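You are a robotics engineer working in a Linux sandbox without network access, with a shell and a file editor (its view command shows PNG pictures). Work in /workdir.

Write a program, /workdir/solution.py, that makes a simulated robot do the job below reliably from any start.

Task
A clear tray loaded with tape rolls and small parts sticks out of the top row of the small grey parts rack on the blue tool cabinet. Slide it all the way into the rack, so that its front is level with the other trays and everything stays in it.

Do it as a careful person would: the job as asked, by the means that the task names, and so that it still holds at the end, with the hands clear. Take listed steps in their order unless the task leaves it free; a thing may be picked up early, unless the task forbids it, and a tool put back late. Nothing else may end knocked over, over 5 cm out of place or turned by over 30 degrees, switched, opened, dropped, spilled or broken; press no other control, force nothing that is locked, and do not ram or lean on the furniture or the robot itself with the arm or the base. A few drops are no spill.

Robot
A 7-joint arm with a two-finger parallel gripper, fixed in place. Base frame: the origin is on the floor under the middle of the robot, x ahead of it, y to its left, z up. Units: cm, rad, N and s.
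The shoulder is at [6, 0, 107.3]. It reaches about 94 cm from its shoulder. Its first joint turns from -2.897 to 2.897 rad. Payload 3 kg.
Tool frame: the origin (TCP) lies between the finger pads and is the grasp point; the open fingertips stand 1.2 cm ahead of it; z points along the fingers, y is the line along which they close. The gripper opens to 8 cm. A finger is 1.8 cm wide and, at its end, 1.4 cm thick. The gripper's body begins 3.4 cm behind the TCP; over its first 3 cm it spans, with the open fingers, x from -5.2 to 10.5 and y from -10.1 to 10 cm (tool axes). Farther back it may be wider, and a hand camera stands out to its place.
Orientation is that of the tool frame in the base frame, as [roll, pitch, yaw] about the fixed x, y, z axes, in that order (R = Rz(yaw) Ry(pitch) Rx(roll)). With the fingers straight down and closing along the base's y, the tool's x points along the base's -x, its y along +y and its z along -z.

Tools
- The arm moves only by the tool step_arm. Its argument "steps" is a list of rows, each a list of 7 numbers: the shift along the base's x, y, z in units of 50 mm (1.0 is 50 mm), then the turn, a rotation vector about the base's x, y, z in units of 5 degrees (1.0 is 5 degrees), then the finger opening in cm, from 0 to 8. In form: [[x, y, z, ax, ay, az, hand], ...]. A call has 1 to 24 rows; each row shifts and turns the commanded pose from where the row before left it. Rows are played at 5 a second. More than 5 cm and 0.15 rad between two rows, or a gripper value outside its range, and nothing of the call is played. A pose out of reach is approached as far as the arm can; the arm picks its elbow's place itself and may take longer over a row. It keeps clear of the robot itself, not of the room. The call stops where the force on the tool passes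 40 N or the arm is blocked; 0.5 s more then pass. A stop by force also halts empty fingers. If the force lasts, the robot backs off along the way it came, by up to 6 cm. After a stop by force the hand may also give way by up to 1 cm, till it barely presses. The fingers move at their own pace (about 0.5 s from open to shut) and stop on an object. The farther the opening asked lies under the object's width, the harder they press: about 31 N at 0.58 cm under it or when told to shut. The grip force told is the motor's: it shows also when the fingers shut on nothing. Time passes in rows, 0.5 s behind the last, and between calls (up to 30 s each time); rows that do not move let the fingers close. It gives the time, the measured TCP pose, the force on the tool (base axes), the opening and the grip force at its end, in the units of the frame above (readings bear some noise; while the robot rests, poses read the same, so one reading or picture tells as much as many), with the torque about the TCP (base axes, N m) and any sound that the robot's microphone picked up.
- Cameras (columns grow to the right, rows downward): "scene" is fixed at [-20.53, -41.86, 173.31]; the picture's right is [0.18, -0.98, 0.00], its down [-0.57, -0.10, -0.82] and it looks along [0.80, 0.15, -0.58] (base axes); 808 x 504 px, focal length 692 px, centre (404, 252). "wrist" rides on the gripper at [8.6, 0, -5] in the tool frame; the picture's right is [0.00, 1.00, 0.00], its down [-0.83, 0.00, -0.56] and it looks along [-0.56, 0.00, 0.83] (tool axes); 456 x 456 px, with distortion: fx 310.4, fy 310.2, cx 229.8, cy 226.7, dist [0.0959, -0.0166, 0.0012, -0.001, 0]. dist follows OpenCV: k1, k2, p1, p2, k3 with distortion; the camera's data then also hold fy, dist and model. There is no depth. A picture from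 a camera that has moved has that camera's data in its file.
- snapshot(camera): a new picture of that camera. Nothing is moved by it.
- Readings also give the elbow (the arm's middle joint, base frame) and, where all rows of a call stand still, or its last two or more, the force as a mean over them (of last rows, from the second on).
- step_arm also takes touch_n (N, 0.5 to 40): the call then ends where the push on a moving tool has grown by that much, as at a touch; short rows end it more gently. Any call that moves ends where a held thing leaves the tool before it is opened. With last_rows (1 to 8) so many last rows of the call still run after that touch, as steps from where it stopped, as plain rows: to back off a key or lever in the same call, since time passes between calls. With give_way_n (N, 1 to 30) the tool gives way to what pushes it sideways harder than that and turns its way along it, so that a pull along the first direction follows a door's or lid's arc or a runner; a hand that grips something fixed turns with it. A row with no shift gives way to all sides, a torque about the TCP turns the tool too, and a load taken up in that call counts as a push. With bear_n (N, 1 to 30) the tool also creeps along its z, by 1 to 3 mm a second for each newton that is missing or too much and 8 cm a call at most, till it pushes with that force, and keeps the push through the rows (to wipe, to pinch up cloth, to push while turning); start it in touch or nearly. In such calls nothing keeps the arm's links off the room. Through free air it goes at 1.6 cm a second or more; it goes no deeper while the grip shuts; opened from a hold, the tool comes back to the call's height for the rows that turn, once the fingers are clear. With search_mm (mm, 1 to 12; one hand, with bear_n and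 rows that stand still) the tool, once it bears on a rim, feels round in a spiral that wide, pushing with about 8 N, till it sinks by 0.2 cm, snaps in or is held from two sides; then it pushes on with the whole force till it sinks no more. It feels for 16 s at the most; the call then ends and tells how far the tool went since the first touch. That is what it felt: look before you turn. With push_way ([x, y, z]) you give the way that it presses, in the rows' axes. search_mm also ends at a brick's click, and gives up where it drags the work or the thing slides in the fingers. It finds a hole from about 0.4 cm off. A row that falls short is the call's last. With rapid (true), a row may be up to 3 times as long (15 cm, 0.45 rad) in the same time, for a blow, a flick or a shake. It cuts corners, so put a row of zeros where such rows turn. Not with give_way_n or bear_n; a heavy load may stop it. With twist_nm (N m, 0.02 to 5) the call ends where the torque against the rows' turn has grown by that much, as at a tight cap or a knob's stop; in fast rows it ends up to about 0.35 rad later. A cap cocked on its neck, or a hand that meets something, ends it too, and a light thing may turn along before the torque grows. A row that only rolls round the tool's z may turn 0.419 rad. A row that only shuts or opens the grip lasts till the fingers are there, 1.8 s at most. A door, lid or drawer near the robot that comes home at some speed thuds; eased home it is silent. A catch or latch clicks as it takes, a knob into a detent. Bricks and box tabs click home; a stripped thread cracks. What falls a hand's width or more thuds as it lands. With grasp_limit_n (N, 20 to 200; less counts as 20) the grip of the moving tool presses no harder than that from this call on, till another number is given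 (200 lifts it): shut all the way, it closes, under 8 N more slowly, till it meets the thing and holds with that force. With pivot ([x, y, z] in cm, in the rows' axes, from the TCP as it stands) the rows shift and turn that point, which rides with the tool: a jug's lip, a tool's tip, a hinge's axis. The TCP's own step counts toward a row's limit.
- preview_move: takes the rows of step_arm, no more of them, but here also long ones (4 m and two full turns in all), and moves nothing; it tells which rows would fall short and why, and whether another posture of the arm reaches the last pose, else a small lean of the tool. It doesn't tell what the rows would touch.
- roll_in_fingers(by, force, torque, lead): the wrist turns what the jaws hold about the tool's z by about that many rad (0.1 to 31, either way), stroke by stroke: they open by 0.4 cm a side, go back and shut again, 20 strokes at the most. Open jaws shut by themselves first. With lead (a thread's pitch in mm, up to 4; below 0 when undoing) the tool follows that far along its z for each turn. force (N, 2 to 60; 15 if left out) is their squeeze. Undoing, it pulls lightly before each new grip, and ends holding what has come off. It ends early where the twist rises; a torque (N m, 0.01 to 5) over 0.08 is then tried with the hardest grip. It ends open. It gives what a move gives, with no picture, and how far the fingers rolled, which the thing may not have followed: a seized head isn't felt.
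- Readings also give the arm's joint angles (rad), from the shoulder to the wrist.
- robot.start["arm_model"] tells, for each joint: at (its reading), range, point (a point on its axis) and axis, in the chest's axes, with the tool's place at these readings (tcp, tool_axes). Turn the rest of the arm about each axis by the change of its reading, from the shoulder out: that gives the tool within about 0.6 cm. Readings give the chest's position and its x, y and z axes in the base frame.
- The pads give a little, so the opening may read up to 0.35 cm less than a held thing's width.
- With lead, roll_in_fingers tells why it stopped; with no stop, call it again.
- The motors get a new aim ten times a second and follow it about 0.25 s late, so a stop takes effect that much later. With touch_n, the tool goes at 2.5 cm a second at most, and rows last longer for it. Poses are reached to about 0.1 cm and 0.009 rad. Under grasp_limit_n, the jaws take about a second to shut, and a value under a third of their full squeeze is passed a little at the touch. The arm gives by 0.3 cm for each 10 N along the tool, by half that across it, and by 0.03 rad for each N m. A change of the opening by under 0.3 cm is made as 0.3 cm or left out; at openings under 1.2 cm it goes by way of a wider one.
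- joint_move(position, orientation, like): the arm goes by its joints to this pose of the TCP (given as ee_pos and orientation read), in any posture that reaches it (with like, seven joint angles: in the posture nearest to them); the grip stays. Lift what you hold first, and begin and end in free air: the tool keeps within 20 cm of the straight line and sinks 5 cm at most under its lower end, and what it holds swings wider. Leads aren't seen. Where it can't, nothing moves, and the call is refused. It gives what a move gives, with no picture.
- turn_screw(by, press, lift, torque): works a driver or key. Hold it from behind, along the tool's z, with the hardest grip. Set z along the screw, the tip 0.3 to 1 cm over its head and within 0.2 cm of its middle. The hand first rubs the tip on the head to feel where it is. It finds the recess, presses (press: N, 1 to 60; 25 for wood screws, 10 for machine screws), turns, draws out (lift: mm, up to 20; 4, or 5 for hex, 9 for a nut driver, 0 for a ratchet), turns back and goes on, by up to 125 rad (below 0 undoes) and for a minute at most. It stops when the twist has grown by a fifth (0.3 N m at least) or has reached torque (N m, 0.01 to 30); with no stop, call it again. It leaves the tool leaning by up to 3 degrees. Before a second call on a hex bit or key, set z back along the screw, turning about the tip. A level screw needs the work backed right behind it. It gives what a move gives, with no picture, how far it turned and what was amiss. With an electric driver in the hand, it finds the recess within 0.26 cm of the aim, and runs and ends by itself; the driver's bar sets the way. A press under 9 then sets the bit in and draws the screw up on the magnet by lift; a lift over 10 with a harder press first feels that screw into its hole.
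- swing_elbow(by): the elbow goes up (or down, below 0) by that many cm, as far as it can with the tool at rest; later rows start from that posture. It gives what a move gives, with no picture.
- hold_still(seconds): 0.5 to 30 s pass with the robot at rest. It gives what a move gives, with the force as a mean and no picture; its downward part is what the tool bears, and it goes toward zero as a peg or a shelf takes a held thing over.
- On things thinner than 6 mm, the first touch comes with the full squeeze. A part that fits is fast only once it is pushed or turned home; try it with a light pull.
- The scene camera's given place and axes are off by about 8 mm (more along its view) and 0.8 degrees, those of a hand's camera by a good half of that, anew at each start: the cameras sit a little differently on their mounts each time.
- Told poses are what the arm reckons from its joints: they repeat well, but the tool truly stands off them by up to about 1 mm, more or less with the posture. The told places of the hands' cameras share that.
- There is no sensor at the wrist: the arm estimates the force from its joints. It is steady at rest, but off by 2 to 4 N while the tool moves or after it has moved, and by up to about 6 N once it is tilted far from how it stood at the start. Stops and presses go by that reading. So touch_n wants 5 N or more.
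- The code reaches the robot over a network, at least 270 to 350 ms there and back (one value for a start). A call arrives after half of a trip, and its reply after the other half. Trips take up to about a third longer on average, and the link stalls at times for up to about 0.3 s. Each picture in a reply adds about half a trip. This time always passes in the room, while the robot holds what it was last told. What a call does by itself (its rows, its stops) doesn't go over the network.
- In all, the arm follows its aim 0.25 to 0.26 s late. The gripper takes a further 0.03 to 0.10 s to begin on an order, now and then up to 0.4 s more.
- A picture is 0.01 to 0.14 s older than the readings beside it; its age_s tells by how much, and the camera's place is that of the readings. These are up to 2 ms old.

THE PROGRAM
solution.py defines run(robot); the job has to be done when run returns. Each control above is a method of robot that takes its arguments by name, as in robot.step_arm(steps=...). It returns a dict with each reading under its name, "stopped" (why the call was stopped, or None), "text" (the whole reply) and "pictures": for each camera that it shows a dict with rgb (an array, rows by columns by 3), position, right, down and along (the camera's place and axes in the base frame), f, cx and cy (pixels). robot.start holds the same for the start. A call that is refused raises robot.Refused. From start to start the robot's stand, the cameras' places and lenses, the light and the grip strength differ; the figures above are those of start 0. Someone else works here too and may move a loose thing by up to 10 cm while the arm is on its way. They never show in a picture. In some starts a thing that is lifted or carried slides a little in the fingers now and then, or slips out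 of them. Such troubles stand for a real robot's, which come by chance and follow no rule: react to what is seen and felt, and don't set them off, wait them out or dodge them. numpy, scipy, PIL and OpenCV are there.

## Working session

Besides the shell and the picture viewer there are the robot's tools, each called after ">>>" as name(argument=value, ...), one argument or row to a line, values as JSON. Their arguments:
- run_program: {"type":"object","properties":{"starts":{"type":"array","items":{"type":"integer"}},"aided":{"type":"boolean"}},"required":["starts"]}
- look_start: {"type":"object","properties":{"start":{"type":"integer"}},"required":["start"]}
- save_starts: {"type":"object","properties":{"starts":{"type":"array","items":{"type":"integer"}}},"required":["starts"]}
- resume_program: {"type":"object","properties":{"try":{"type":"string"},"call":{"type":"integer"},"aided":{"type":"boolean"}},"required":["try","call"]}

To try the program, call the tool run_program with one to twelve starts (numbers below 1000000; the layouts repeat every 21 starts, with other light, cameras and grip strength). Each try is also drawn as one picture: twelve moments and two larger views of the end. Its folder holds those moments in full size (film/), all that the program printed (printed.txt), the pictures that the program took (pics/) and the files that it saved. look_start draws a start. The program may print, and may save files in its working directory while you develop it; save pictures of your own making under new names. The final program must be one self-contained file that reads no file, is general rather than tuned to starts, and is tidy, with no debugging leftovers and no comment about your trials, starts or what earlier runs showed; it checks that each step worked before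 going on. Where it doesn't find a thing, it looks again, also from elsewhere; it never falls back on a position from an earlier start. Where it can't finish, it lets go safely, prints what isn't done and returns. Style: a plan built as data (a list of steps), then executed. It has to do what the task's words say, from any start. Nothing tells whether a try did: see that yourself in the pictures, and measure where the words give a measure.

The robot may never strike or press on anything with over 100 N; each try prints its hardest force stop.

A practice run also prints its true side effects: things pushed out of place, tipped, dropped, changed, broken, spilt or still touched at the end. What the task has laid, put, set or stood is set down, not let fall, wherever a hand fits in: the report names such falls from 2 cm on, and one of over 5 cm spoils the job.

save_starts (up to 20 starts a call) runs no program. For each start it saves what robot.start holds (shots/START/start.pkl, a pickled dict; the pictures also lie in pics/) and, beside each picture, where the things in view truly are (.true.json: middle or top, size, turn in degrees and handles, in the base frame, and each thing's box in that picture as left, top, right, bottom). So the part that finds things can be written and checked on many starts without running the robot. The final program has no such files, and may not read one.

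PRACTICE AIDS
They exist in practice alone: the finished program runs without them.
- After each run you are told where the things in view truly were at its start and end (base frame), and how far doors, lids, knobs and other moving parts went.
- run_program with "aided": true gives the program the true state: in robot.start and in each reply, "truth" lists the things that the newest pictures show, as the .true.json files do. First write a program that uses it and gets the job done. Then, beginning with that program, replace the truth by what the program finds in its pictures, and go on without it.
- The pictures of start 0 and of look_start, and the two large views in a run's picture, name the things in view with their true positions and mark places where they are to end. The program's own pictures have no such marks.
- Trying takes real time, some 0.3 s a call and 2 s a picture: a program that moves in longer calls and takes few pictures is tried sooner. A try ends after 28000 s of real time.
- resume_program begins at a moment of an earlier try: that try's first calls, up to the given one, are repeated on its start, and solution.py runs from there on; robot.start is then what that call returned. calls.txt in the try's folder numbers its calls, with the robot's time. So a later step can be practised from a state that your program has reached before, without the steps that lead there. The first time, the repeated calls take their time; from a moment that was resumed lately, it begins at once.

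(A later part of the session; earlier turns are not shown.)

View /workdir/runs/024_start653332/film.png

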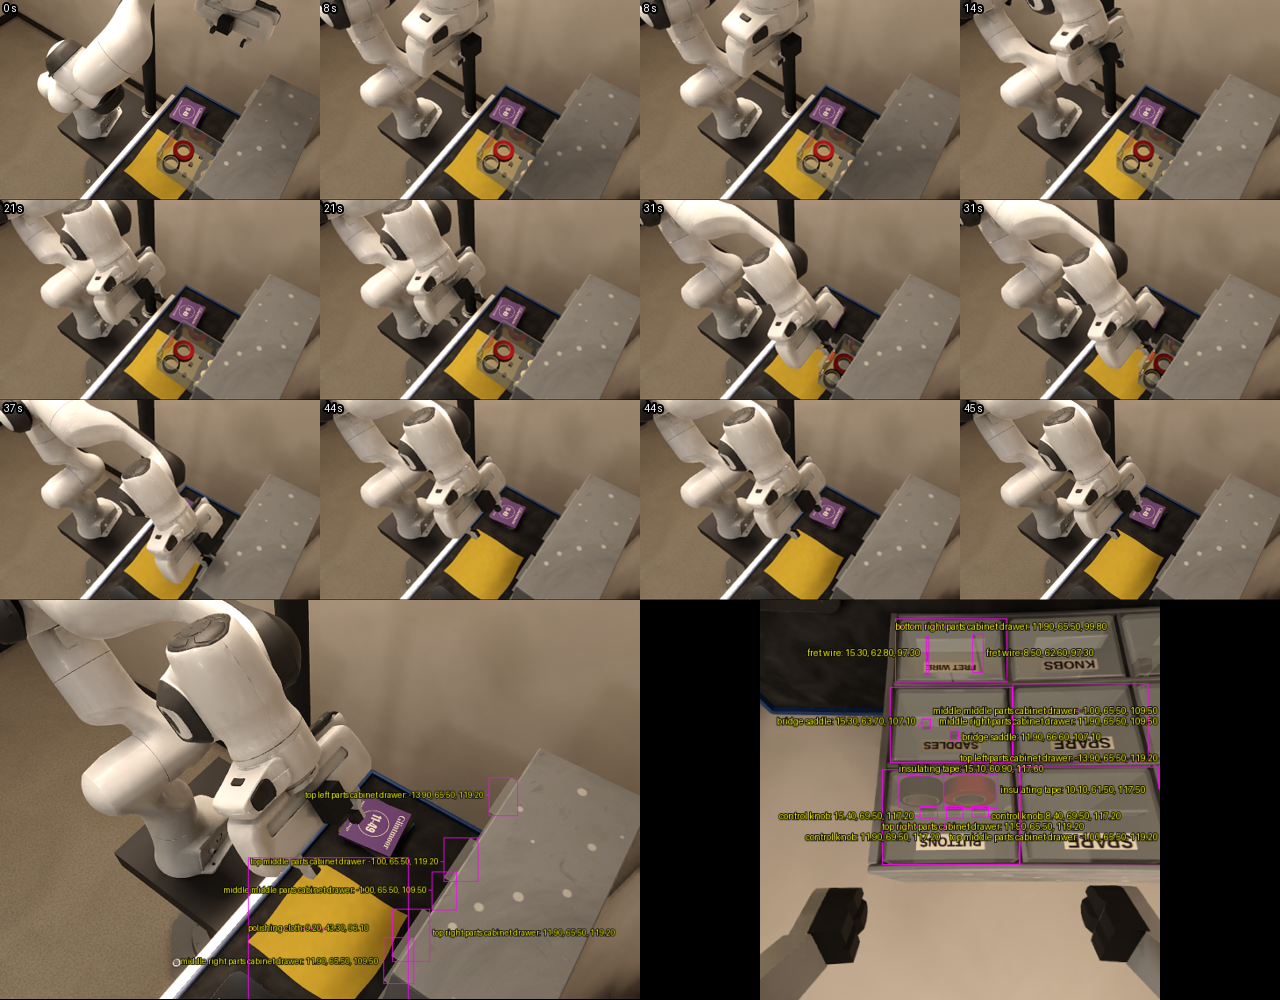

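>>> run_program(
  starts=[777001,777004,777007,777010,777013,777015,777016,777018,777020,777022,777025,777034],
)

```text
start 777001: the program ran to its end; ended at 60 s after 26 calls; force stops 0; side effects: none; picture: runs/025_start777001/film.png
truly, at the start (base frame, cm): top right parts cabinet drawer middle [11.9, 53.5, 119.2], slid to 12.0 (shut 0.0, open 12.5); top left parts cabinet drawer middle [-13.9, 65.5, 119.2], slid to 0.0 (shut 0.0, open 12.5); string nut middle [-13.9, 63.2, 116.8], turned 10.0 degrees; string nut middle [-10.5, 63.4, 116.8], turned -2.0 degrees; top middle parts cabinet drawer middle [-1.0, 65.5, 119.2], slid to 0.0 (shut 0.0, open 12.5); strap button middle [8.5, 54.3, 117.2], turned -5.0 degrees; insulating tape middle [10.1, 49.7, 117.5], turned 0.0 degrees; control knob middle [8.4, 57.7, 117.2], turned 0.0 degrees; strap button middle [11.9, 53.2, 117.2], turned 11.0 degrees; middle left parts cabinet drawer middle [-13.9, 65.5, 109.5], slid to 0.0 (shut 0.0, open 12.5); control knob middle [11.9, 57.7, 117.2], turned 0.0 degrees; insulating tape middle [15.1, 49.1, 117.6], turned 0.0 degrees; strap button middle [15.3, 53.5, 117.2], turned 1.0 degrees; middle middle parts cabinet drawer middle [-1.0, 65.5, 109.5], slid to 0.0 (shut 0.0, open 12.5); control knob middle [15.4, 57.7, 117.2], turned 0.0 degrees; string pack middle [-12.2, 38.5, 98.0], turned 9.0 degrees
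truly, at the end (base frame, cm): top right parts cabinet drawer middle [11.9, 65.5, 119.2], slid to -0.0 (shut 0.0, open 12.5); insulating tape middle [15.1, 60.9, 117.6], turned 0.0 degrees; insulating tape middle [10.1, 61.5, 117.5], turned 0.0 degrees; top middle parts cabinet drawer middle [-1.0, 65.5, 119.2], slid to 0.0 (shut 0.0, open 12.5); control knob middle [11.9, 69.5, 117.2], turned 0.0 degrees; control knob middle [8.4, 69.5, 117.2], turned 0.0 degrees; control knob middle [15.4, 69.5, 117.2], turned 0.0 degrees; middle right parts cabinet drawer middle [11.9, 65.5, 109.5], slid to 0.0 (shut 0.0, open 12.5); bridge saddle middle [15.3, 63.7, 107.1], turned 0.0 degrees; middle middle parts cabinet drawer middle [-1.0, 65.5, 109.5], slid to 0.0 (shut 0.0, open 12.5); bridge saddle middle [11.9, 66.6, 107.1], turned -11.0 degrees; bridge saddle middle [8.5, 68.0, 107.1], turned -2.0 degrees; polishing cloth middle [9.2, 43.3, 96.1], its own corners [[-0.6, 32.8, 96.2], [19.1, 33.2, 96.1], [18.7, 53.1, 96.1], [-1.0, 52.6, 96.2]], 100% lying open; top left parts cabinet drawer middle [-13.9, 65.5, 119.2], slid to 0.0 (shut 0.0, open 12.5); bottom right parts cabinet drawer middle [11.9, 65.5, 99.8], slid to 0.0 (shut 0.0, open 12.5); fret wire middle [8.5, 62.6, 97.3], turned 13.0 degrees
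truly, parts that move: top right parts cabinet drawer slides from 0 (shut) to 125 (open) mm: 120 at the start, -0 to 120 on the way, -0 at the end; top left parts cabinet drawer slides from 0 (shut) to 125 (open) mm: 0 at the start, 0 to 0 on the way, 0 at the end; top middle parts cabinet drawer slides from 0 (shut) to 125 (open) mm: 0 at the start, 0 to 0 on the way, 0 at the end; middle left parts cabinet drawer slides from 0 (shut) to 125 (open) mm: 0 at the start, 0 to 0 on the way, 0 at the end; middle middle parts cabinet drawer slides from 0 (shut) to 125 (open) mm: 0 at the start, 0 to 0 on the way, 0 at the end; middle right parts cabinet drawer slides from 0 (shut) to 125 (open) mm: 0 at the start, 0 to 0 on the way, 0 at the end; kitchen scale tare button slides from 0 (shut) to 2 (open) mm: -0 at the start, -0 to -0 on the way, -0 at the end; bottom right parts cabinet drawer slides from 0 (shut) to 125 (open) mm: 0 at the start, 0 to 0 on the way, 0 at the end
Done: find the tray.
Done: measure the tray.
Done: line up the fingertips.
Done: push the tray home.
Done: draw the hand back.
Done: check that the tray is level.
Done: check that it is still loaded.
The tray is in, 0.02 cm from the plane of the other fronts.

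start 777004: the program ran to its end; ended at 40 s after 19 calls; force stops 0; side effects: none; picture: runs/025_start777004/film.png
truly, at the start (base frame, cm): top right parts cabinet drawer middle [11.9, 53.5, 119.2], slid to 12.0 (shut 0.0, open 12.5); insulating tape middle [15.1, 49.1, 117.6], turned 0.0 degrees; insulating tape middle [10.1, 49.7, 117.5], turned 0.0 degrees; strap button middle [15.3, 53.5, 117.2], turned 1.0 degrees; strap button middle [11.9, 53.2, 117.2], turned 11.0 degrees
truly, at the end (base frame, cm): top right parts cabinet drawer middle [11.9, 65.5, 119.2], slid to -0.0 (shut 0.0, open 12.5); insulating tape middle [15.1, 60.9, 117.6], turned 0.0 degrees; insulating tape middle [10.1, 61.5, 117.5], turned 0.0 degrees; strap button middle [8.5, 66.2, 117.2], turned -5.0 degrees; top middle parts cabinet drawer middle [-1.0, 65.5, 119.2], slid to 0.0 (shut 0.0, open 12.5); control knob middle [11.9, 69.5, 117.2], turned 0.0 degrees; control knob middle [8.4, 69.5, 117.2], turned 0.0 degrees; control knob middle [15.4, 69.5, 117.2], turned 0.0 degrees; middle right parts cabinet drawer middle [11.9, 65.5, 109.5], slid to 0.0 (shut 0.0, open 12.5); bridge saddle middle [15.3, 63.7, 107.1], turned 0.0 degrees; bridge saddle middle [11.9, 66.6, 107.1], turned -11.0 degrees; middle middle parts cabinet drawer middle [-1.0, 65.5, 109.5], slid to 0.0 (shut 0.0, open 12.5); polishing cloth middle [9.2, 43.3, 96.1], its own corners [[-0.6, 32.8, 96.2], [19.1, 33.2, 96.1], [18.7, 53.1, 96.1], [-1.0, 52.6, 96.2]], 100% lying open; top left parts cabinet drawer middle [-13.9, 65.5, 119.2], slid to 0.0 (shut 0.0, open 12.5); bottom right parts cabinet drawer middle [11.9, 65.5, 99.8], slid to 0.0 (shut 0.0, open 12.5); fret wire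 middle [8.5, 62.6, 97.3], turned 13.0 degrees
truly, parts that move: top right parts cabinet drawer slides from 0 (shut) to 125 (open) mm: 120 at the start, -0 to 120 on the way, -0 at the end; top middle parts cabinet drawer slides from 0 (shut) to 125 (open) mm: 0 at the start, 0 to 0 on the way, 0 at the end; top left parts cabinet drawer slides from 0 (shut) to 125 (open) mm: 0 at the start, 0 to 0 on the way, 0 at the end; middle right parts cabinet drawer slides from 0 (shut) to 125 (open) mm: 0 at the start, 0 to 0 on the way, 0 at the end; middle middle parts cabinet drawer slides from 0 (shut) to 125 (open) mm: 0 at the start, 0 to 0 on the way, 0 at the end; bottom right parts cabinet drawer slides from 0 (shut) to 125 (open) mm: 0 at the start, 0 to 0 on the way, 0 at the end
Done: find the tray.
Done: measure the tray.
Done: line up the fingertips.
Done: push the tray home.
Done: draw the hand back.
Done: check that the tray is level.
Done: check that it is still loaded.
The tray is in, 0.04 cm from the plane of the other fronts.

start 777007: the program ran to its end; ended at 45 s after 19 calls; force stops 0; side effects: none; picture: runs/025_start777007/film.png
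truly, at the start (base frame, cm): top right parts cabinet drawer middle [11.9, 53.5, 119.2], slid to 12.0 (shut 0.0, open 12.5); string nut middle [-13.9, 63.2, 116.8], turned 10.0 degrees; top left parts cabinet drawer middle [-13.9, 65.5, 119.2], slid to 0.0 (shut 0.0, open 12.5); string nut middle [-10.5, 63.4, 116.8], turned -2.0 degrees; top middle parts cabinet drawer middle [-1.0, 65.5, 119.2], slid to 0.0 (shut 0.0, open 12.5); middle left parts cabinet drawer middle [-13.9, 65.5, 109.5], slid to 0.0 (shut 0.0, open 12.5); strap button middle [8.5, 54.3, 117.2], turned -5.0 degrees; insulating tape middle [10.1, 49.7, 117.5], turned 0.0 degrees; control knob middle [8.4, 57.7, 117.2], turned 0.0 degrees; strap button middle [11.9, 53.2, 117.2], turned 11.0 degrees; middle middle parts cabinet drawer middle [-1.0, 65.5, 109.5], slid to 0.0 (shut 0.0, open 12.5); control knob middle [11.9, 57.7, 117.2], turned 0.0 degrees; string pack middle [-12.2, 38.5, 98.0], turned 9.0 degrees; insulating tape middle [15.1, 49.1, 117.6], turned 0.0 degrees; string pack middle [-12.6, 38.5, 97.2], turned 2.0 degrees; string pack middle [-13.0, 38.5, 96.4], turned -5.0 degrees
truly, at the end (base frame, cm): top right parts cabinet drawer middle [11.9, 65.5, 119.2], slid to -0.0 (shut 0.0, open 12.5); insulating tape middle [15.1, 60.9, 117.6], turned 0.0 degrees; insulating tape middle [10.1, 61.5, 117.5], turned 0.0 degrees; top middle parts cabinet drawer middle [-1.0, 65.5, 119.2], slid to 0.0 (shut 0.0, open 12.5); control knob middle [11.9, 69.5, 117.2], turned 0.0 degrees; control knob middle [8.4, 69.5, 117.2], turned 0.0 degrees; control knob middle [15.4, 69.5, 117.2], turned 0.0 degrees; middle right parts cabinet drawer middle [11.9, 65.5, 109.5], slid to 0.0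 (shut 0.0, open 12.5); bridge saddle middle [15.3, 63.7, 107.1], turned 0.0 degrees; middle middle parts cabinet drawer middle [-1.0, 65.5, 109.5], slid to 0.0 (shut 0.0, open 12.5); bridge saddle middle [11.9, 66.6, 107.1], turned -11.0 degrees; polishing cloth middle [9.2, 43.3, 96.1], its own corners [[-0.6, 32.8, 96.2], [19.1, 33.2, 96.1], [18.7, 53.1, 96.1], [-1.0, 52.6, 96.2]], 100% lying open; top left parts cabinet drawer middle [-13.9, 65.5, 119.2], slid to 0.0 (shut 0.0, open 12.5); bottom right parts cabinet drawer middle [11.9, 65.5, 99.8], slid to 0.0 (shut 0.0, open 12.5); fret wire middle [8.5, 62.6, 97.3], turned 13.0 degrees; fret wire middle [15.3, 62.8, 97.3], turned -8.0 degrees
truly, parts that move: top right parts cabinet drawer slides from 0 (shut) to 125 (open) mm: 120 at the start, -0 to 120 on the way, -0 at the end; top left parts cabinet drawer slides from 0 (shut) to 125 (open) mm: 0 at the start, 0 to 0 on the way, 0 at the end; top middle parts cabinet drawer slides from 0 (shut) to 125 (open) mm: 0 at the start, 0 to 0 on the way, 0 at the end; middle left parts cabinet drawer slides from 0 (shut) to 125 (open) mm: 0 at the start, 0 to 0 on the way, 0 at the end; middle middle parts cabinet drawer slides from 0 (shut) to 125 (open) mm: 0 at the start, 0 to 0 on the way, 0 at the end; middle right parts cabinet drawer slides from 0 (shut) to 125 (open) mm: 0 at the start, 0 to 0 on the way, 0 at the end; kitchen scale tare button slides from 0 (shut) to 2 (open) mm: -0 at the start, -0 to -0 on the way, -0 at the end; bottom right parts cabinet drawer slides from 0 (shut) to 125 (open) mm: 0 at the start, 0 to 0 on the way, 0 at the end
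Done: find the tray.
Done: measure the tray.
Done: line up the fingertips.
Done: push the tray home.
Done: draw the hand back.
Done: check that the tray is level.
Done: check that it is still loaded.
The tray is in, 0.21 cm from the plane of the other fronts.

start 777010: the program ran to its end; ended at 43 s after 19 calls; force stops 0; side effects: none; picture: runs/025_start777010/film.png
truly, at the start (base frame, cm): top right parts cabinet drawer middle [11.9, 53.5, 119.2], slid to 12.0 (shut 0.0, open 12.5); insulating tape middle [15.1, 49.1, 117.6], turned 0.0 degrees; strap button middle [15.3, 53.5, 117.2], turned 1.0 degrees; insulating tape middle [10.1, 49.7, 117.5], turned 0.0 degrees; strap button middle [11.9, 53.2, 117.2], turned 11.0 degrees; control knob middle [15.4, 57.7, 117.2], turned 0.0 degrees; strap button middle [8.5, 54.3, 117.2], turned -5.0 degrees; control knob middle [11.9, 57.7, 117.2], turned 0.0 degrees; control knob middle [8.4, 57.7, 117.2], turned 0.0 degrees; top middle parts cabinet drawer middle [-1.0, 65.5, 119.2], slid to 0.0 (shut 0.0, open 12.5); middle right parts cabinet drawer middle [11.9, 65.5, 109.5], slid to 0.0 (shut 0.0, open 12.5); middle middle parts cabinet drawer middle [-1.0, 65.5, 109.5], slid to 0.0 (shut 0.0, open 12.5); kitchen scale middle [32.0, 46.0, 96.9], turned 0.0 degrees; polishing cloth middle [9.2, 43.3, 96.1], its own corners [[-0.6, 32.8, 96.2], [19.1, 33.2, 96.1], [18.7, 53.1, 96.1], [-1.0, 52.6, 96.2]], 100% lying open; kitchen scale tare button middle [37.5, 37.4, 97.9], slid to -0.0 (shut 0.0, open 0.2); top left parts cabinet drawer middle [-13.9, 65.5, 119.2], slid to 0.0 (shut 0.0, open 12.5)
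truly, at the end (base frame, cm): top right parts cabinet drawer middle [11.9, 65.5, 119.2], slid to -0.0 (shut 0.0, open 12.5); insulating tape middle [15.1, 61.1, 117.6], turned 0.0 degrees; insulating tape middle [10.1, 61.6, 117.5], turned 0.0 degrees; top middle parts cabinet drawer middle [-1.0, 65.5, 119.2], slid to 0.0 (shut 0.0, open 12.5); control knob middle [11.9, 69.6, 117.2], turned 0.0 degrees; control knob middle [8.4, 69.6, 117.2], turned 0.0 degrees; control knob middle [15.4, 69.6, 117.2], turned 0.0 degrees; middle right parts cabinet drawer middle [11.9, 65.5, 109.5], slid to 0.0 (shut 0.0, open 12.5); bridge saddle middle [15.3, 63.7, 107.1], turned 0.0 degrees; middle middle parts cabinet drawer middle [-1.0, 65.5, 109.5], slid to 0.0 (shut 0.0, open 12.5); bridge saddle middle [11.9, 66.6, 107.1], turned -11.0 degrees; polishing cloth middle [9.2, 43.3, 96.1], its own corners [[-0.6, 32.8, 96.2], [19.1, 33.2, 96.1], [18.7, 53.1, 96.1], [-1.0, 52.6, 96.2]], 100% lying open; top left parts cabinet drawer middle [-13.9, 65.5, 119.2], slid to 0.0 (shut 0.0, open 12.5); bottom right parts cabinet drawer middle [11.9, 65.5, 99.8], slid to 0.0 (shut 0.0, open 12.5); fret wire middle [8.5, 62.6, 97.3], turned 13.0 degrees; fret wire middle [15.3, 62.8, 97.3], turned -8.0 degrees
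truly, parts that move: top right parts cabinet drawer slides from 0 (shut) to 125 (open) mm: 120 at the start, -0 to 120 on the way, -0 at the end; top middle parts cabinet drawer slides from 0 (shut) to 125 (open) mm: 0 at the start, 0 to 0 on the way, 0 at the end; middle right parts cabinet drawer slides from 0 (shut) to 125 (open) mm: 0 at the start, 0 to 0 on the way, 0 at the end; middle middle parts cabinet drawer slides from 0 (shut) to 125 (open) mm: 0 at the start, 0 to 0 on the way, 0 at the end; kitchen scale tare button slides from 0 (shut) to 2 (open) mm: -0 at the start, -0 to -0 on the way, -0 at the end; top left parts cabinet drawer slides from 0 (shut) to 125 (open) mm: 0 at the start, 0 to 0 on the way, 0 at the end; bottom right parts cabinet drawer slides from 0 (shut) to 125 (open) mm: 0 at the start, 0 to 0 on the way, 0 at the end
Done: find the tray.
Done: measure the tray.
Done: line up the fingertips.
Done: push the tray home.
Done: draw the hand back.
Done: check that the tray is level.
Done: check that it is still loaded.
The tray is in, 0.01 cm from the plane of the other fronts.

start 777013: the program ran to its end; ended at 49 s after 19 calls; force stops 0; side effects: none; picture: runs/025_start777013/film.png
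truly, at the start (base frame, cm): top right parts cabinet drawer middle [11.9, 53.5, 119.2], slid to 12.0 (shut 0.0, open 12.5); string nut middle [-13.9, 63.2, 116.8], turned 10.0 degrees; top left parts cabinet drawer middle [-13.9, 65.5, 119.2], slid to 0.0 (shut 0.0, open 12.5); string nut middle [-10.5, 63.4, 116.8], turned -2.0 degrees; top middle parts cabinet drawer middle [-1.0, 65.5, 119.2], slid to 0.0 (shut 0.0, open 12.5); strap button middle [8.5, 54.3, 117.2], turned -5.0 degrees; insulating tape middle [10.1, 49.7, 117.5], turned 0.0 degrees; control knob middle [8.4, 57.7, 117.2], turned 0.0 degrees; middle left parts cabinet drawer middle [-13.9, 65.5, 109.5], slid to 0.0 (shut 0.0, open 12.5); strap button middle [11.9, 53.2, 117.2], turned 11.0 degrees; control knob middle [11.9, 57.7, 117.2], turned 0.0 degrees; middle middle parts cabinet drawer middle [-1.0, 65.5, 109.5], slid to 0.0 (shut 0.0, open 12.5); insulating tape middle [15.1, 49.1, 117.6], turned 0.0 degrees; strap button middle [15.3, 53.5, 117.2], turned 1.0 degrees; control knob middle [15.4, 57.7, 117.2], turned 0.0 degrees; string pack middle [-12.2, 38.5, 98.0], turned 9.0 degrees
truly, at the end (base frame, cm): top right parts cabinet drawer middle [11.9, 65.5, 119.2], slid to -0.0 (shut 0.0, open 12.5); insulating tape middle [15.1, 61.0, 117.6], turned 0.0 degrees; insulating tape middle [10.1, 61.5, 117.5], turned 0.0 degrees; strap button middle [8.5, 66.2, 117.2], turned -5.0 degrees; top middle parts cabinet drawer middle [-1.0, 65.5, 119.2], slid to 0.0 (shut 0.0, open 12.5); control knob middle [11.9, 69.5, 117.2], turned 0.0 degrees; control knob middle [8.4, 69.5, 117.2], turned 0.0 degrees; control knob middle [15.4, 69.5, 117.2], turned 0.0 degrees; middle right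 parts cabinet drawer middle [11.9, 65.5, 109.5], slid to 0.0 (shut 0.0, open 12.5); bridge saddle middle [15.3, 63.7, 107.1], turned 0.0 degrees; middle middle parts cabinet drawer middle [-1.0, 65.5, 109.5], slid to 0.0 (shut 0.0, open 12.5); bridge saddle middle [11.9, 66.6, 107.1], turned -11.0 degrees; polishing cloth middle [9.2, 43.3, 96.1], its own corners [[-0.6, 32.8, 96.2], [19.1, 33.2, 96.1], [18.7, 53.1, 96.1], [-1.0, 52.6, 96.2]], 100% lying open; top left parts cabinet drawer middle [-13.9, 65.5, 119.2], slid to 0.0 (shut 0.0, open 12.5); bottom right parts cabinet drawer middle [11.9, 65.5, 99.8], slid to 0.0 (shut 0.0, open 12.5); fret wire middle [8.5, 62.6, 97.3], turned 13.0 degrees
truly, parts that move: top right parts cabinet drawer slides from 0 (shut) to 125 (open) mm: 120 at the start, -0 to 120 on the way, -0 at the end; top left parts cabinet drawer slides from 0 (shut) to 125 (open) mm: 0 at the start, 0 to 0 on the way, 0 at the end; top middle parts cabinet drawer slides from 0 (shut) to 125 (open) mm: 0 at the start, 0 to 0 on the way, 0 at the end; middle left parts cabinet drawer slides from 0 (shut) to 125 (open) mm: 0 at the start, 0 to 0 on the way, 0 at the end; middle middle parts cabinet drawer slides from 0 (shut) to 125 (open) mm: 0 at the start, 0 to 0 on the way, 0 at the end; middle right parts cabinet drawer slides from 0 (shut) to 125 (open) mm: 0 at the start, 0 to 0 on the way, 0 at the end; bottom right parts cabinet drawer slides from 0 (shut) to 125 (open) mm: 0 at the start, 0 to 0 on the way, 0 at the end
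Done: find the tray.
Done: measure the tray.
Done: line up the fingertips.
Done: push the tray home.
Done: draw the hand back.
Done: check that the tray is level.
Done: check that it is still loaded.
The tray is in, 0.01 cm from the plane of the other fronts.

start 777015: the program ran to its end; ended at 41 s after 18 calls; force stops 0; side effects: none; picture: runs/025_start777015/film.png
truly, at the start (base frame, cm): top right parts cabinet drawer middle [11.9, 53.5, 119.2], slid to 12.0 (shut 0.0, open 12.5); insulating tape middle [15.1, 49.1, 117.6], turned 0.0 degrees; insulating tape middle [10.1, 49.7, 117.5], turned 0.0 degrees; strap button middle [15.3, 53.5, 117.2], turned 1.0 degrees; strap button middle [11.9, 53.2, 117.2], turned 11.0 degrees
truly, at the end (base frame, cm): top right parts cabinet drawer middle [11.9, 65.5, 119.2], slid to -0.0 (shut 0.0, open 12.5); insulating tape middle [15.1, 60.9, 117.6], turned 0.0 degrees; insulating tape middle [10.1, 61.5, 117.5], turned 0.0 degrees; strap button middle [8.5, 66.2, 117.2], turned -5.0 degrees; top middle parts cabinet drawer middle [-1.0, 65.5, 119.2], slid to 0.0 (shut 0.0, open 12.5); control knob middle [11.9, 69.5, 117.2], turned 0.0 degrees; control knob middle [8.4, 69.5, 117.2], turned 0.0 degrees; control knob middle [15.4, 69.5, 117.2], turned 0.0 degrees; middle right parts cabinet drawer middle [11.9, 65.5, 109.5], slid to 0.0 (shut 0.0, open 12.5); bridge saddle middle [15.3, 63.7, 107.1], turned 0.0 degrees; middle middle parts cabinet drawer middle [-1.0, 65.5, 109.5], slid to 0.0 (shut 0.0, open 12.5); bridge saddle middle [11.9, 66.6, 107.1], turned -11.0 degrees; polishing cloth middle [9.2, 43.3, 96.1], its own corners [[-0.6, 32.8, 96.2], [19.1, 33.2, 96.1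], [18.7, 53.1, 96.1], [-1.0, 52.6, 96.2]], 100% lying open; bottom right parts cabinet drawer middle [11.9, 65.5, 99.8], slid to 0.0 (shut 0.0, open 12.5); fret wire middle [8.5, 62.6, 97.3], turned 13.0 degrees; fret wire middle [15.3, 62.8, 97.3], turned -8.0 degrees
truly, parts that move: top right parts cabinet drawer slides from 0 (shut) to 125 (open) mm: 120 at the start, -0 to 120 on the way, -0 at the end; top middle parts cabinet drawer slides from 0 (shut) to 125 (open) mm: 0 at the start, 0 to 0 on the way, 0 at the end; kitchen scale tare button slides from 0 (shut) to 2 (open) mm: -0 at the start, -0 to -0 on the way, -0 at the end; middle right parts cabinet drawer slides from 0 (shut) to 125 (open) mm: 0 at the start, 0 to 0 on the way, 0 at the end; middle middle parts cabinet drawer slides from 0 (shut) to 125 (open) mm: 0 at the start, 0 to 0 on the way, 0 at the end; top left parts cabinet drawer slides from 0 (shut) to 125 (open) mm: 0 at the start, 0 to 0 on the way, 0 at the end; bottom right parts cabinet drawer slides from 0 (shut) to 125 (open) mm: 0 at the start, 0 to 0 on the way, 0 at the end
Done: find the tray.
Done: measure the tray.
Done: line up the fingertips.
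Done: push the tray home.
Done: draw the hand back.
Done: check that the tray is level.
Done: check that it is still loaded.
The tray is in, 0.03 cm from the plane of the other fronts.

start 777016: the program ran to its end; ended at 44 s after 19 calls; force stops 0; side effects: none; picture: runs/025_start777016/film.png
truly, at the start (base frame, cm): top right parts cabinet drawer middle [32.9, -49.8, 119.2], slid to 12.0 (shut 0.0, open 12.5); insulating tape middle [27.6, -49.0, 117.6], turned -135.0 degrees; insulating tape middle [31.5, -45.8, 117.5], turned -135.0 degrees; strap button middle [30.5, -52.2, 117.2], turned -134.0 degrees; strap button middle [32.7, -49.6, 117.2], turned -124.0 degrees; strap button middle [35.9, -48.0, 117.2], turned -140.0 degrees; control knob middle [33.4, -55.2, 117.2], turned -135.0 degrees; control knob middle [35.9, -52.7, 117.2], turned -135.0 degrees; control knob middle [38.3, -50.3, 117.2], turned -135.0 degrees; top middle parts cabinet drawer middle [50.6, -49.1, 119.2], slid to 0.0 (shut 0.0, open 12.5); polishing cloth middle [27.6, -40.6, 96.1], its own corners [[27.2, -26.3, 96.2], [13.6, -40.5, 96.1], [27.9, -54.3, 96.1], [41.5, -40.0, 96.2]], 100% lying open; middle right parts cabinet drawer middle [41.4, -58.3, 109.5], slid to 0.0 (shut 0.0, open 12.5); kitchen scale tare button middle [3.5, -56.5, 97.9], slid to -0.0 (shut 0.0, open 0.2); kitchen scale middle [13.4, -58.7, 96.9], turned -135.0 degrees
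truly, at the end (base frame, cm): top right parts cabinet drawer middle [41.4, -58.3, 119.2], slid to -0.0 (shut 0.0, open 12.5); insulating tape middle [36.0, -57.4, 117.6], turned -135.0 degrees; insulating tape middle [40.0, -54.2, 117.5], turned -135.0 degrees; top middle parts cabinet drawer middle [50.6, -49.1, 119.2], slid to 0.0 (shut 0.0, open 12.5); control knob middle [44.3, -61.2, 117.2], turned -135.0 degrees; control knob middle [46.8, -58.7, 117.2], turned -135.0 degrees; control knob middle [41.8, -63.7, 117.2], turned -135.0 degrees; middle right parts cabinet drawer middle [41.4, -58.3, 109.5], slid to 0.0 (shut 0.0, open 12.5); bridge saddle middle [37.7, -59.4, 107.1], turned -135.0 degrees; bridge saddle middle [42.2, -59.1, 107.1], turned -146.0 degrees; middle middle parts cabinet drawer middle [50.6, -49.1, 109.5], slid to 0.0 (shut 0.0, open 12.5); polishing cloth middle [27.6, -40.6, 96.1], its own corners [[27.2, -26.3, 96.2], [13.6, -40.5, 96.1], [27.9, -54.3, 96.1], [41.5, -40.0, 96.2]], 100% lying open; top left parts cabinet drawer middle [59.7, -40.0, 119.2], slid to 0.0 (shut 0.0, open 12.5); bottom right parts cabinet drawer middle [41.4, -58.3, 99.8], slid to 0.0 (shut 0.0, open 12.5); fret wire middle [41.7, -53.8, 97.3], turned -122.0 degrees; fret wire middle [37.1, -58.8, 97.3], turned -143.0 degrees
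truly, parts that move: top right parts cabinet drawer slides from 0 (shut) to 125 (open) mm: 120 at the start, -0 to 120 on the way, -0 at the end; top middle parts cabinet drawer slides from 0 (shut) to 125 (open) mm: 0 at the start, 0 to 0 on the way, 0 at the end; middle right parts cabinet drawer slides from 0 (shut) to 125 (open) mm: 0 at the start, 0 to 0 on the way, 0 at the end; kitchen scale tare button slides from 0 (shut) to 2 (open) mm: -0 at the start, -0 to -0 on the way, -0 at the end; middle middle parts cabinet drawer slides from 0 (shut) to 125 (open) mm: 0 at the start, 0 to 0 on the way, 0 at the end; top left parts cabinet drawer slides from 0 (shut) to 125 (open) mm: 0 at the start, 0 to 0 on the way, 0 at the end; bottom right parts cabinet drawer slides from 0 (shut) to 125 (open) mm: 0 at the start, 0 to 0 on the way, 0 at the end
Done: find the tray.
Done: measure the tray.
Done: line up the fingertips.
Done: push the tray home.
Done: draw the hand back.
Done: check that the tray is level.
Done: check that it is still loaded.
The tray is in, 0.05 cm from the plane of the other fronts.

start 777018: the program ran to its end; ended at 41 s after 18 calls; force stops 0; side effects: none; picture: runs/025_start777018/film.png
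truly, at the start (base frame, cm): top right parts cabinet drawer middle [32.9, -49.8, 119.2], slid to 12.0 (shut 0.0, open 12.5); string nut middle [58.1, -38.4, 116.8], turned -125.0 degrees; top left parts cabinet drawer middle [59.7, -40.0, 119.2], slid to 0.0 (shut 0.0, open 12.5); string nut middle [63.5, -39.0, 116.8], turned -134.0 degrees; top middle parts cabinet drawer middle [50.6, -49.1, 119.2], slid to 0.0 (shut 0.0, open 12.5); insulating tape middle [31.5, -45.8, 117.5], turned -135.0 degrees; strap button middle [35.9, -48.0, 117.2], turned -140.0 degrees; middle left parts cabinet drawer middle [59.7, -40.0, 109.5], slid to 0.0 (shut 0.0, open 12.5); string pack middle [39.4, -22.1, 98.0], turned -126.0 degrees; string pack middle [39.7, -21.8, 97.2], turned -133.0 degrees
truly, at the end (base frame, cm): top right parts cabinet drawer middle [41.4, -58.3, 119.2], slid to -0.0 (shut 0.0, open 12.5); insulating tape middle [36.0, -57.4, 117.6], turned -135.0 degrees; insulating tape middle [39.9, -54.2, 117.5], turned -135.0 degrees; top middle parts cabinet drawer middle [50.6, -49.1, 119.2], slid to 0.0 (shut 0.0, open 12.5); control knob middle [44.3, -61.1, 117.2], turned -135.0 degrees; control knob middle [46.7, -58.7, 117.2], turned -135.0 degrees; control knob middle [41.8, -63.6, 117.2], turned -135.0 degrees; middle right parts cabinet drawer middle [41.4, -58.3, 109.5], slid to 0.0 (shut 0.0, open 12.5); bridge saddle middle [37.7, -59.4, 107.1], turned -135.0 degrees; bridge saddle middle [42.2, -59.1, 107.1], turned -146.0 degrees; middle middle parts cabinet drawer middle [50.6, -49.1, 109.5], slid to 0.0 (shut 0.0, open 12.5); polishing cloth middle [27.6, -40.6, 96.1], its own corners [[27.2, -26.3, 96.2], [13.6, -40.5, 96.1], [27.9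, -54.3, 96.1], [41.5, -40.0, 96.2]], 100% lying open; top left parts cabinet drawer middle [59.7, -40.0, 119.2], slid to 0.0 (shut 0.0, open 12.5); bottom right parts cabinet drawer middle [41.4, -58.3, 99.8], slid to 0.0 (shut 0.0, open 12.5); fret wire middle [41.7, -53.8, 97.3], turned -122.0 degrees; fret wire middle [37.1, -58.8, 97.3], turned -143.0 degrees
truly, parts that move: top right parts cabinet drawer slides from 0 (shut) to 125 (open) mm: 120 at the start, -0 to 120 on the way, -0 at the end; top left parts cabinet drawer slides from 0 (shut) to 125 (open) mm: 0 at the start, 0 to 0 on the way, 0 at the end; top middle parts cabinet drawer slides from 0 (shut) to 125 (open) mm: 0 at the start, 0 to 0 on the way, 0 at the end; middle left parts cabinet drawer slides from 0 (shut) to 125 (open) mm: 0 at the start, 0 to 0 on the way, 0 at the end; middle right parts cabinet drawer slides from 0 (shut) to 125 (open) mm: 0 at the start, 0 to 0 on the way, 0 at the end; middle middle parts cabinet drawer slides from 0 (shut) to 125 (open) mm: 0 at the start, 0 to 0 on the way, 0 at the end; bottom right parts cabinet drawer slides from 0 (shut) to 125 (open) mm: 0 at the start, 0 to 0 on the way, 0 at the end
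Done: find the tray.
Done: measure the tray.
Done: line up the fingertips.
Done: push the tray home.
Done: draw the hand back.
Done: check that the tray is level.
Done: check that it is still loaded.
The tray is in, 0.01 cm from the plane of the other fronts.

start 777020: the program ran to its end; ended at 43 s after 19 calls; force stops 0; side effects: none; picture: runs/025_start777020/film.png
truly, at the start (base frame, cm): top right parts cabinet drawer middle [49.8, 47.1, 119.2], slid to 12.0 (shut 0.0, open 12.5); insulating tape middle [49.0, 41.7, 117.6], turned -45.0 degrees; insulating tape middle [45.8, 45.7, 117.5], turned -45.0 degrees; strap button middle [52.2, 44.6, 117.2], turned -44.0 degrees; kitchen scale tare button middle [56.5, 17.6, 97.9], slid to -0.0 (shut 0.0, open 0.2); strap button middle [49.6, 46.9, 117.2], turned -34.0 degrees; control knob middle [55.2, 47.5, 117.2], turned -45.0 degrees
truly, at the end (base frame, cm): top right parts cabinet drawer middle [58.3, 55.6, 119.2], slid to -0.0 (shut 0.0, open 12.5); insulating tape middle [57.4, 50.1, 117.6], turned -45.0 degrees; insulating tape middle [54.2, 54.1, 117.5], turned -45.0 degrees; top middle parts cabinet drawer middle [49.1, 64.7, 119.2], slid to 0.0 (shut 0.0, open 12.5); control knob middle [61.1, 58.4, 117.2], turned -45.0 degrees; control knob middle [58.7, 60.9, 117.2], turned -45.0 degrees; control knob middle [63.6, 55.9, 117.2], turned -45.0 degrees; middle right parts cabinet drawer middle [58.3, 55.6, 109.5], slid to 0.0 (shut 0.0, open 12.5); bridge saddle middle [59.4, 51.9, 107.1], turned -45.0 degrees; middle middle parts cabinet drawer middle [49.1, 64.7, 109.5], slid to 0.0 (shut 0.0, open 12.5); bridge saddle middle [59.1, 56.3, 107.1], turned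 -56.0 degrees; polishing cloth middle [40.6, 41.8, 96.1], its own corners [[26.3, 41.3, 96.2], [40.5, 27.7, 96.1], [54.3, 42.0, 96.1], [40.0, 55.6, 96.2]], 100% lying open; top left parts cabinet drawer middle [40.0, 73.8, 119.2], slid to 0.0 (shut 0.0, open 12.5); bottom right parts cabinet drawer middle [58.3, 55.6, 99.8], slid to 0.0 (shut 0.0, open 12.5); fret wire middle [53.8, 55.9, 97.3], turned -32.0 degrees; fret wire middle [58.8, 51.3, 97.3], turned -53.0 degrees
truly, parts that move: top right parts cabinet drawer slides from 0 (shut) to 125 (open) mm: 120 at the start, -0 to 120 on the way, -0 at the end; kitchen scale tare button slides from 0 (shut) to 2 (open) mm: -0 at the start, -0 to -0 on the way, -0 at the end; top middle parts cabinet drawer slides from 0 (shut) to 125 (open) mm: 0 at the start, 0 to 0 on the way, 0 at the end; middle right parts cabinet drawer slides from 0 (shut) to 125 (open) mm: 0 at the start, 0 to 0 on the way, 0 at the end; middle middle parts cabinet drawer slides from 0 (shut) to 125 (open) mm: 0 at the start, 0 to 0 on the way, 0 at the end; top left parts cabinet drawer slides from 0 (shut) to 125 (open) mm: 0 at the start, 0 to 0 on the way, 0 at the end; bottom right parts cabinet drawer slides from 0 (shut) to 125 (open) mm: 0 at the start, 0 to 0 on the way, 0 at the end
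Done: find the tray.
Done: measure the tray.
Done: line up the fingertips.
Done: push the tray home.
Done: draw the hand back.
Done: check that the tray is level.
Done: check that it is still loaded.
The tray is in, 0.01 cm from the plane of the other fronts.

start 777022: the program ran to its end; ended at 43 s after 20 calls; force stops 0; side effects: none; picture: runs/025_start777022/film.png
truly, at the start (base frame, cm): top right parts cabinet drawer middle [11.9, 53.5, 119.2], slid to 12.0 (shut 0.0, open 12.5); insulating tape middle [15.1, 49.1, 117.6], turned 0.0 degrees; insulating tape middle [10.1, 49.7, 117.5], turned 0.0 degrees; strap button middle [15.3, 53.5, 117.2], turned 1.0 degrees; strap button middle [11.9, 53.2, 117.2], turned 11.0 degrees; kitchen scale tare button middle [37.5, 37.4, 97.9], slid to -0.0 (shut 0.0, open 0.2); control knob middle [15.4, 57.7, 117.2], turned 0.0 degrees; strap button middle [8.5, 54.3, 117.2], turned -5.0 degrees; control knob middle [11.9, 57.7, 117.2], turned 0.0 degrees; control knob middle [8.4, 57.7, 117.2], turned 0.0 degrees; kitchen scale middle [32.0, 46.0, 96.9], turned 0.0 degrees
truly, at the end (base frame, cm): top right parts cabinet drawer middle [11.9, 65.5, 119.2], slid to -0.0 (shut 0.0, open 12.5); insulating tape middle [15.1, 61.1, 117.6], turned 0.0 degrees; insulating tape middle [10.1, 61.7, 117.5], turned 0.0 degrees; strap button middle [8.5, 66.3, 117.2], turned -5.0 degrees; top middle parts cabinet drawer middle [-1.0, 65.5, 119.2], slid to 0.0 (shut 0.0, open 12.5); control knob middle [11.9, 69.6, 117.2], turned 0.0 degrees; control knob middle [8.4, 69.6, 117.2], turned 0.0 degrees; control knob middle [15.4, 69.6, 117.2], turned 0.0 degrees; middle right parts cabinet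 drawer middle [11.9, 65.5, 109.5], slid to 0.0 (shut 0.0, open 12.5); bridge saddle middle [15.3, 63.7, 107.1], turned 0.0 degrees; bridge saddle middle [11.9, 66.6, 107.1], turned -11.0 degrees; middle middle parts cabinet drawer middle [-1.0, 65.5, 109.5], slid to 0.0 (shut 0.0, open 12.5); polishing cloth middle [9.2, 43.3, 96.1], its own corners [[-0.6, 32.8, 96.2], [19.1, 33.2, 96.1], [18.7, 53.1, 96.1], [-1.0, 52.6, 96.2]], 100% lying open; top left parts cabinet drawer middle [-13.9, 65.5, 119.2], slid to 0.0 (shut 0.0, open 12.5); bottom right parts cabinet drawer middle [11.9, 65.5, 99.8], slid to 0.0 (shut 0.0, open 12.5); fret wire middle [8.5, 62.6, 97.3], turned 13.0 degrees
truly, parts that move: top right parts cabinet drawer slides from 0 (shut) to 125 (open) mm: 120 at the start, -0 to 120 on the way, -0 at the end; kitchen scale tare button slides from 0 (shut) to 2 (open) mm: -0 at the start, -0 to -0 on the way, -0 at the end; top middle parts cabinet drawer slides from 0 (shut) to 125 (open) mm: 0 at the start, 0 to 0 on the way, 0 at the end; top left parts cabinet drawer slides from 0 (shut) to 125 (open) mm: 0 at the start, 0 to 0 on the way, 0 at the end; middle right parts cabinet drawer slides from 0 (shut) to 125 (open) mm: 0 at the start, 0 to 0 on the way, 0 at the end; middle middle parts cabinet drawer slides from 0 (shut) to 125 (open) mm: 0 at the start, 0 to 0 on the way, 0 at the end; bottom right parts cabinet drawer slides from 0 (shut) to 125 (open) mm: 0 at the start, 0 to 0 on the way, 0 at the end
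Done: find the tray.
Done: measure the tray.
Done: line up the fingertips.
Done: push the tray home.
Done: draw the hand back.
Done: check that the tray is level.
Done: check that it is still loaded.
The tray is in, 0.00 cm from the plane of the other fronts.

start 777025: the program ran to its end; ended at 45 s after 19 calls; force stops 0; side effects: none; picture: runs/025_start777025/film.png
truly, at the start (base frame, cm): top right parts cabinet drawer middle [11.9, 53.5, 119.2], slid to 12.0 (shut 0.0, open 12.5); insulating tape middle [15.1, 49.1, 117.6], turned 0.0 degrees; insulating tape middle [10.1, 49.7, 117.5], turned 0.0 degrees; strap button middle [15.3, 53.5, 117.2], turned 1.0 degrees; strap button middle [11.9, 53.2, 117.2], turned 11.0 degrees; strap button middle [8.5, 54.3, 117.2], turned -5.0 degrees; control knob middle [15.4, 57.7, 117.2], turned 0.0 degrees; control knob middle [11.9, 57.7, 117.2], turned 0.0 degrees; control knob middle [8.4, 57.7, 117.2], turned 0.0 degrees; top middle parts cabinet drawer middle [-1.0, 65.5, 119.2], slid to 0.0 (shut 0.0, open 12.5); middle right parts cabinet drawer middle [11.9, 65.5, 109.5], slid to 0.0 (shut 0.0, open 12.5); middle middle parts cabinet drawer middle [-1.0, 65.5, 109.5], slid to 0.0 (shut 0.0, open 12.5); kitchen scale middle [32.0, 46.0, 96.9], turned 0.0 degrees; polishing cloth middle [9.2, 43.3, 96.1], its own corners [[-0.6, 32.8, 96.2], [19.1, 33.2, 96.1], [18.7, 53.1, 96.1], [-1.0, 52.6, 96.2]], 100% lying open; kitchen scale tare button middle [37.5, 37.4, 97.9], slid to -0.0 (shut 0.0, open 0.2)
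truly, at the end (base frame, cm): top right parts cabinet drawer middle [11.9, 65.5, 119.2], slid to -0.0 (shut 0.0, open 12.5); insulating tape middle [15.1, 60.9, 117.6], turned 0.0 degrees; insulating tape middle [10.1, 61.4, 117.5], turned 0.0 degrees; top middle parts cabinet drawer middle [-1.0, 65.5, 119.2], slid to 0.0 (shut 0.0, open 12.5); control knob middle [11.9, 69.5, 117.2], turned 0.0 degrees; control knob middle [8.4, 69.5, 117.2], turned 0.0 degrees; control knob middle [15.4, 69.5, 117.2], turned 0.0 degrees; middle right parts cabinet drawer middle [11.9, 65.5, 109.5], slid to 0.0 (shut 0.0, open 12.5); bridge saddle middle [15.3, 63.7, 107.1], turned 0.0 degrees; bridge saddle middle [11.9, 66.6, 107.1], turned -11.0 degrees; middle middle parts cabinet drawer middle [-1.0, 65.5, 109.5], slid to 0.0 (shut 0.0, open 12.5); polishing cloth middle [9.2, 43.3, 96.1], its own corners [[-0.6, 32.8, 96.2], [19.1, 33.2, 96.1], [18.7, 53.1, 96.1], [-1.0, 52.6, 96.2]], 100% lying open; top left parts cabinet drawer middle [-13.9, 65.5, 119.2], slid to 0.0 (shut 0.0, open 12.5); bottom right parts cabinet drawer middle [11.9, 65.5, 99.8], slid to 0.0 (shut 0.0, open 12.5); fret wire middle [8.5, 62.6, 97.3], turned 13.0 degrees; fret wire middle [15.3, 62.8, 97.3], turned -8.0 degrees
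truly, parts that move: top right parts cabinet drawer slides from 0 (shut) to 125 (open) mm: 120 at the start, -0 to 120 on the way, -0 at the end; top middle parts cabinet drawer slides from 0 (shut) to 125 (open) mm: 0 at the start, 0 to 0 on the way, 0 at the end; middle right parts cabinet drawer slides from 0 (shut) to 125 (open) mm: 0 at the start, 0 to 0 on the way, 0 at the end; middle middle parts cabinet drawer slides from 0 (shut) to 125 (open) mm: 0 at the start, 0 to 0 on the way, 0 at the end; kitchen scale tare button slides from 0 (shut) to 2 (open) mm: -0 at the start, -0 to -0 on the way, -0 at the end; top left parts cabinet drawer slides from 0 (shut) to 125 (open) mm: 0 at the start, 0 to 0 on the way, 0 at the end; bottom right parts cabinet drawer slides from 0 (shut) to 125 (open) mm: 0 at the start, 0 to 0 on the way, 0 at the end
Done: find the tray.
Done: measure the tray.
Done: line up the fingertips.
Done: push the tray home.
Done: draw the hand back.
Done: check that the tray is level.
Done: check that it is still loaded.
The tray is in, 0.03 cm from the plane of the other fronts.

start 777034: the program ran to its end; ended at 49 s after 19 calls; force stops 0; side effects: none; picture: runs/025_start777034/film.png
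truly, at the start (base frame, cm): top right parts cabinet drawer middle [11.9, 53.5, 119.2], slid to 12.0 (shut 0.0, open 12.5); string nut middle [-13.9, 63.2, 116.8], turned 10.0 degrees; top left parts cabinet drawer middle [-13.9, 65.5, 119.2], slid to 0.0 (shut 0.0, open 12.5); string nut middle [-10.5, 63.4, 116.8], turned -2.0 degrees; middle left parts cabinet drawer middle [-13.9, 65.5, 109.5], slid to 0.0 (shut 0.0, open 12.5); top middle parts cabinet drawer middle [-1.0, 65.5, 119.2], slid to 0.0 (shut 0.0, open 12.5); string pack middle [-12.2, 38.5, 98.0], turned 9.0 degrees; string pack middle [-12.6, 38.5, 97.2], turned 2.0 degrees; string pack middle [-13.0, 38.5, 96.4], turned -5.0 degrees; strap button middle [8.5, 54.3, 117.2], turned -5.0 degrees; insulating tape middle [10.1, 49.7, 117.5], turned 0.0 degrees; control knob middle [8.4, 57.7, 117.2], turned 0.0 degrees; middle middle parts cabinet drawer middle [-1.0, 65.5, 109.5], slid to 0.0 (shut 0.0, open 12.5); strap button middle [11.9, 53.2, 117.2], turned 11.0 degrees; bottom left parts cabinet drawer middle [-13.9, 65.5, 99.8], slid to 0.0 (shut 0.0, open 12.5); control knob middle [11.9, 57.7, 117.2], turned 0.0 degrees
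truly, at the end (base frame, cm): top right parts cabinet drawer middle [11.9, 65.5, 119.2], slid to -0.0 (shut 0.0, open 12.5); insulating tape middle [15.1, 61.0, 117.6], turned 0.0 degrees; insulating tape middle [10.1, 61.6, 117.5], turned 0.0 degrees; strap button middle [8.5, 66.3, 117.2], turned -5.0 degrees; top middle parts cabinet drawer middle [-1.0, 65.5, 119.2], slid to 0.0 (shut 0.0, open 12.5); control knob middle [11.9, 69.6, 117.2], turned 0.0 degrees; control knob middle [8.4, 69.6, 117.2], turned 0.0 degrees; control knob middle [15.4, 69.6, 117.2], turned 0.0 degrees; middle right parts cabinet drawer middle [11.9, 65.5, 109.5], slid to 0.0 (shut 0.0, open 12.5); bridge saddle middle [15.3, 63.7, 107.1], turned 0.0 degrees; middle middle parts cabinet drawer middle [-1.0, 65.5, 109.5], slid to 0.0 (shut 0.0, open 12.5); bridge saddle middle [11.9, 66.6, 107.1], turned -11.0 degrees; polishing cloth middle [9.2, 43.3, 96.1], its own corners [[-0.6, 32.8, 96.2], [19.1, 33.2, 96.1], [18.7, 53.1, 96.1], [-1.0, 52.6, 96.2]], 100% lying open; top left parts cabinet drawer middle [-13.9, 65.5, 119.2], slid to 0.0 (shut 0.0, open 12.5); bottom right parts cabinet drawer middle [11.9, 65.5, 99.8], slid to 0.0 (shut 0.0, open 12.5); fret wire middle [8.5, 62.6, 97.3], turned 13.0 degrees
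truly, parts that move: top right parts cabinet drawer slides from 0 (shut) to 125 (open) mm: 120 at the start, -0 to 120 on the way, -0 at the end; top left parts cabinet drawer slides from 0 (shut) to 125 (open) mm: 0 at the start, 0 to 0 on the way, 0 at the end; middle left parts cabinet drawer slides from 0 (shut) to 125 (open) mm: 0 at the start, 0 to 0 on the way, 0 at the end; top middle parts cabinet drawer slides from 0 (shut) to 125 (open) mm: 0 at the start, 0 to 0 on the way, 0 at the end; middle middle parts cabinet drawer slides from 0 (shut) to 125 (open) mm: 0 at the start, 0 to 0 on the way, 0 at the end; bottom left parts cabinet drawer slides from 0 (shut) to 125 (open) mm: 0 at the start, 0 to 0 on the way, 0 at the end; middle right parts cabinet drawer slides from 0 (shut) to 125 (open) mm: 0 at the start, 0 to 0 on the way, 0 at the end; kitchen scale tare button slides from 0 (shut) to 2 (open) mm: -0 at the start, -0 to -0 on the way, -0 at the end
Done: find the tray.
Done: measure the tray.
Done: line up the fingertips.
Done: push the tray home.
Done: draw the hand back.
Done: check that the tray is level.
Done: check that it is still loaded.
The tray is in, 0.01 cm from the plane of the other fronts.
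```

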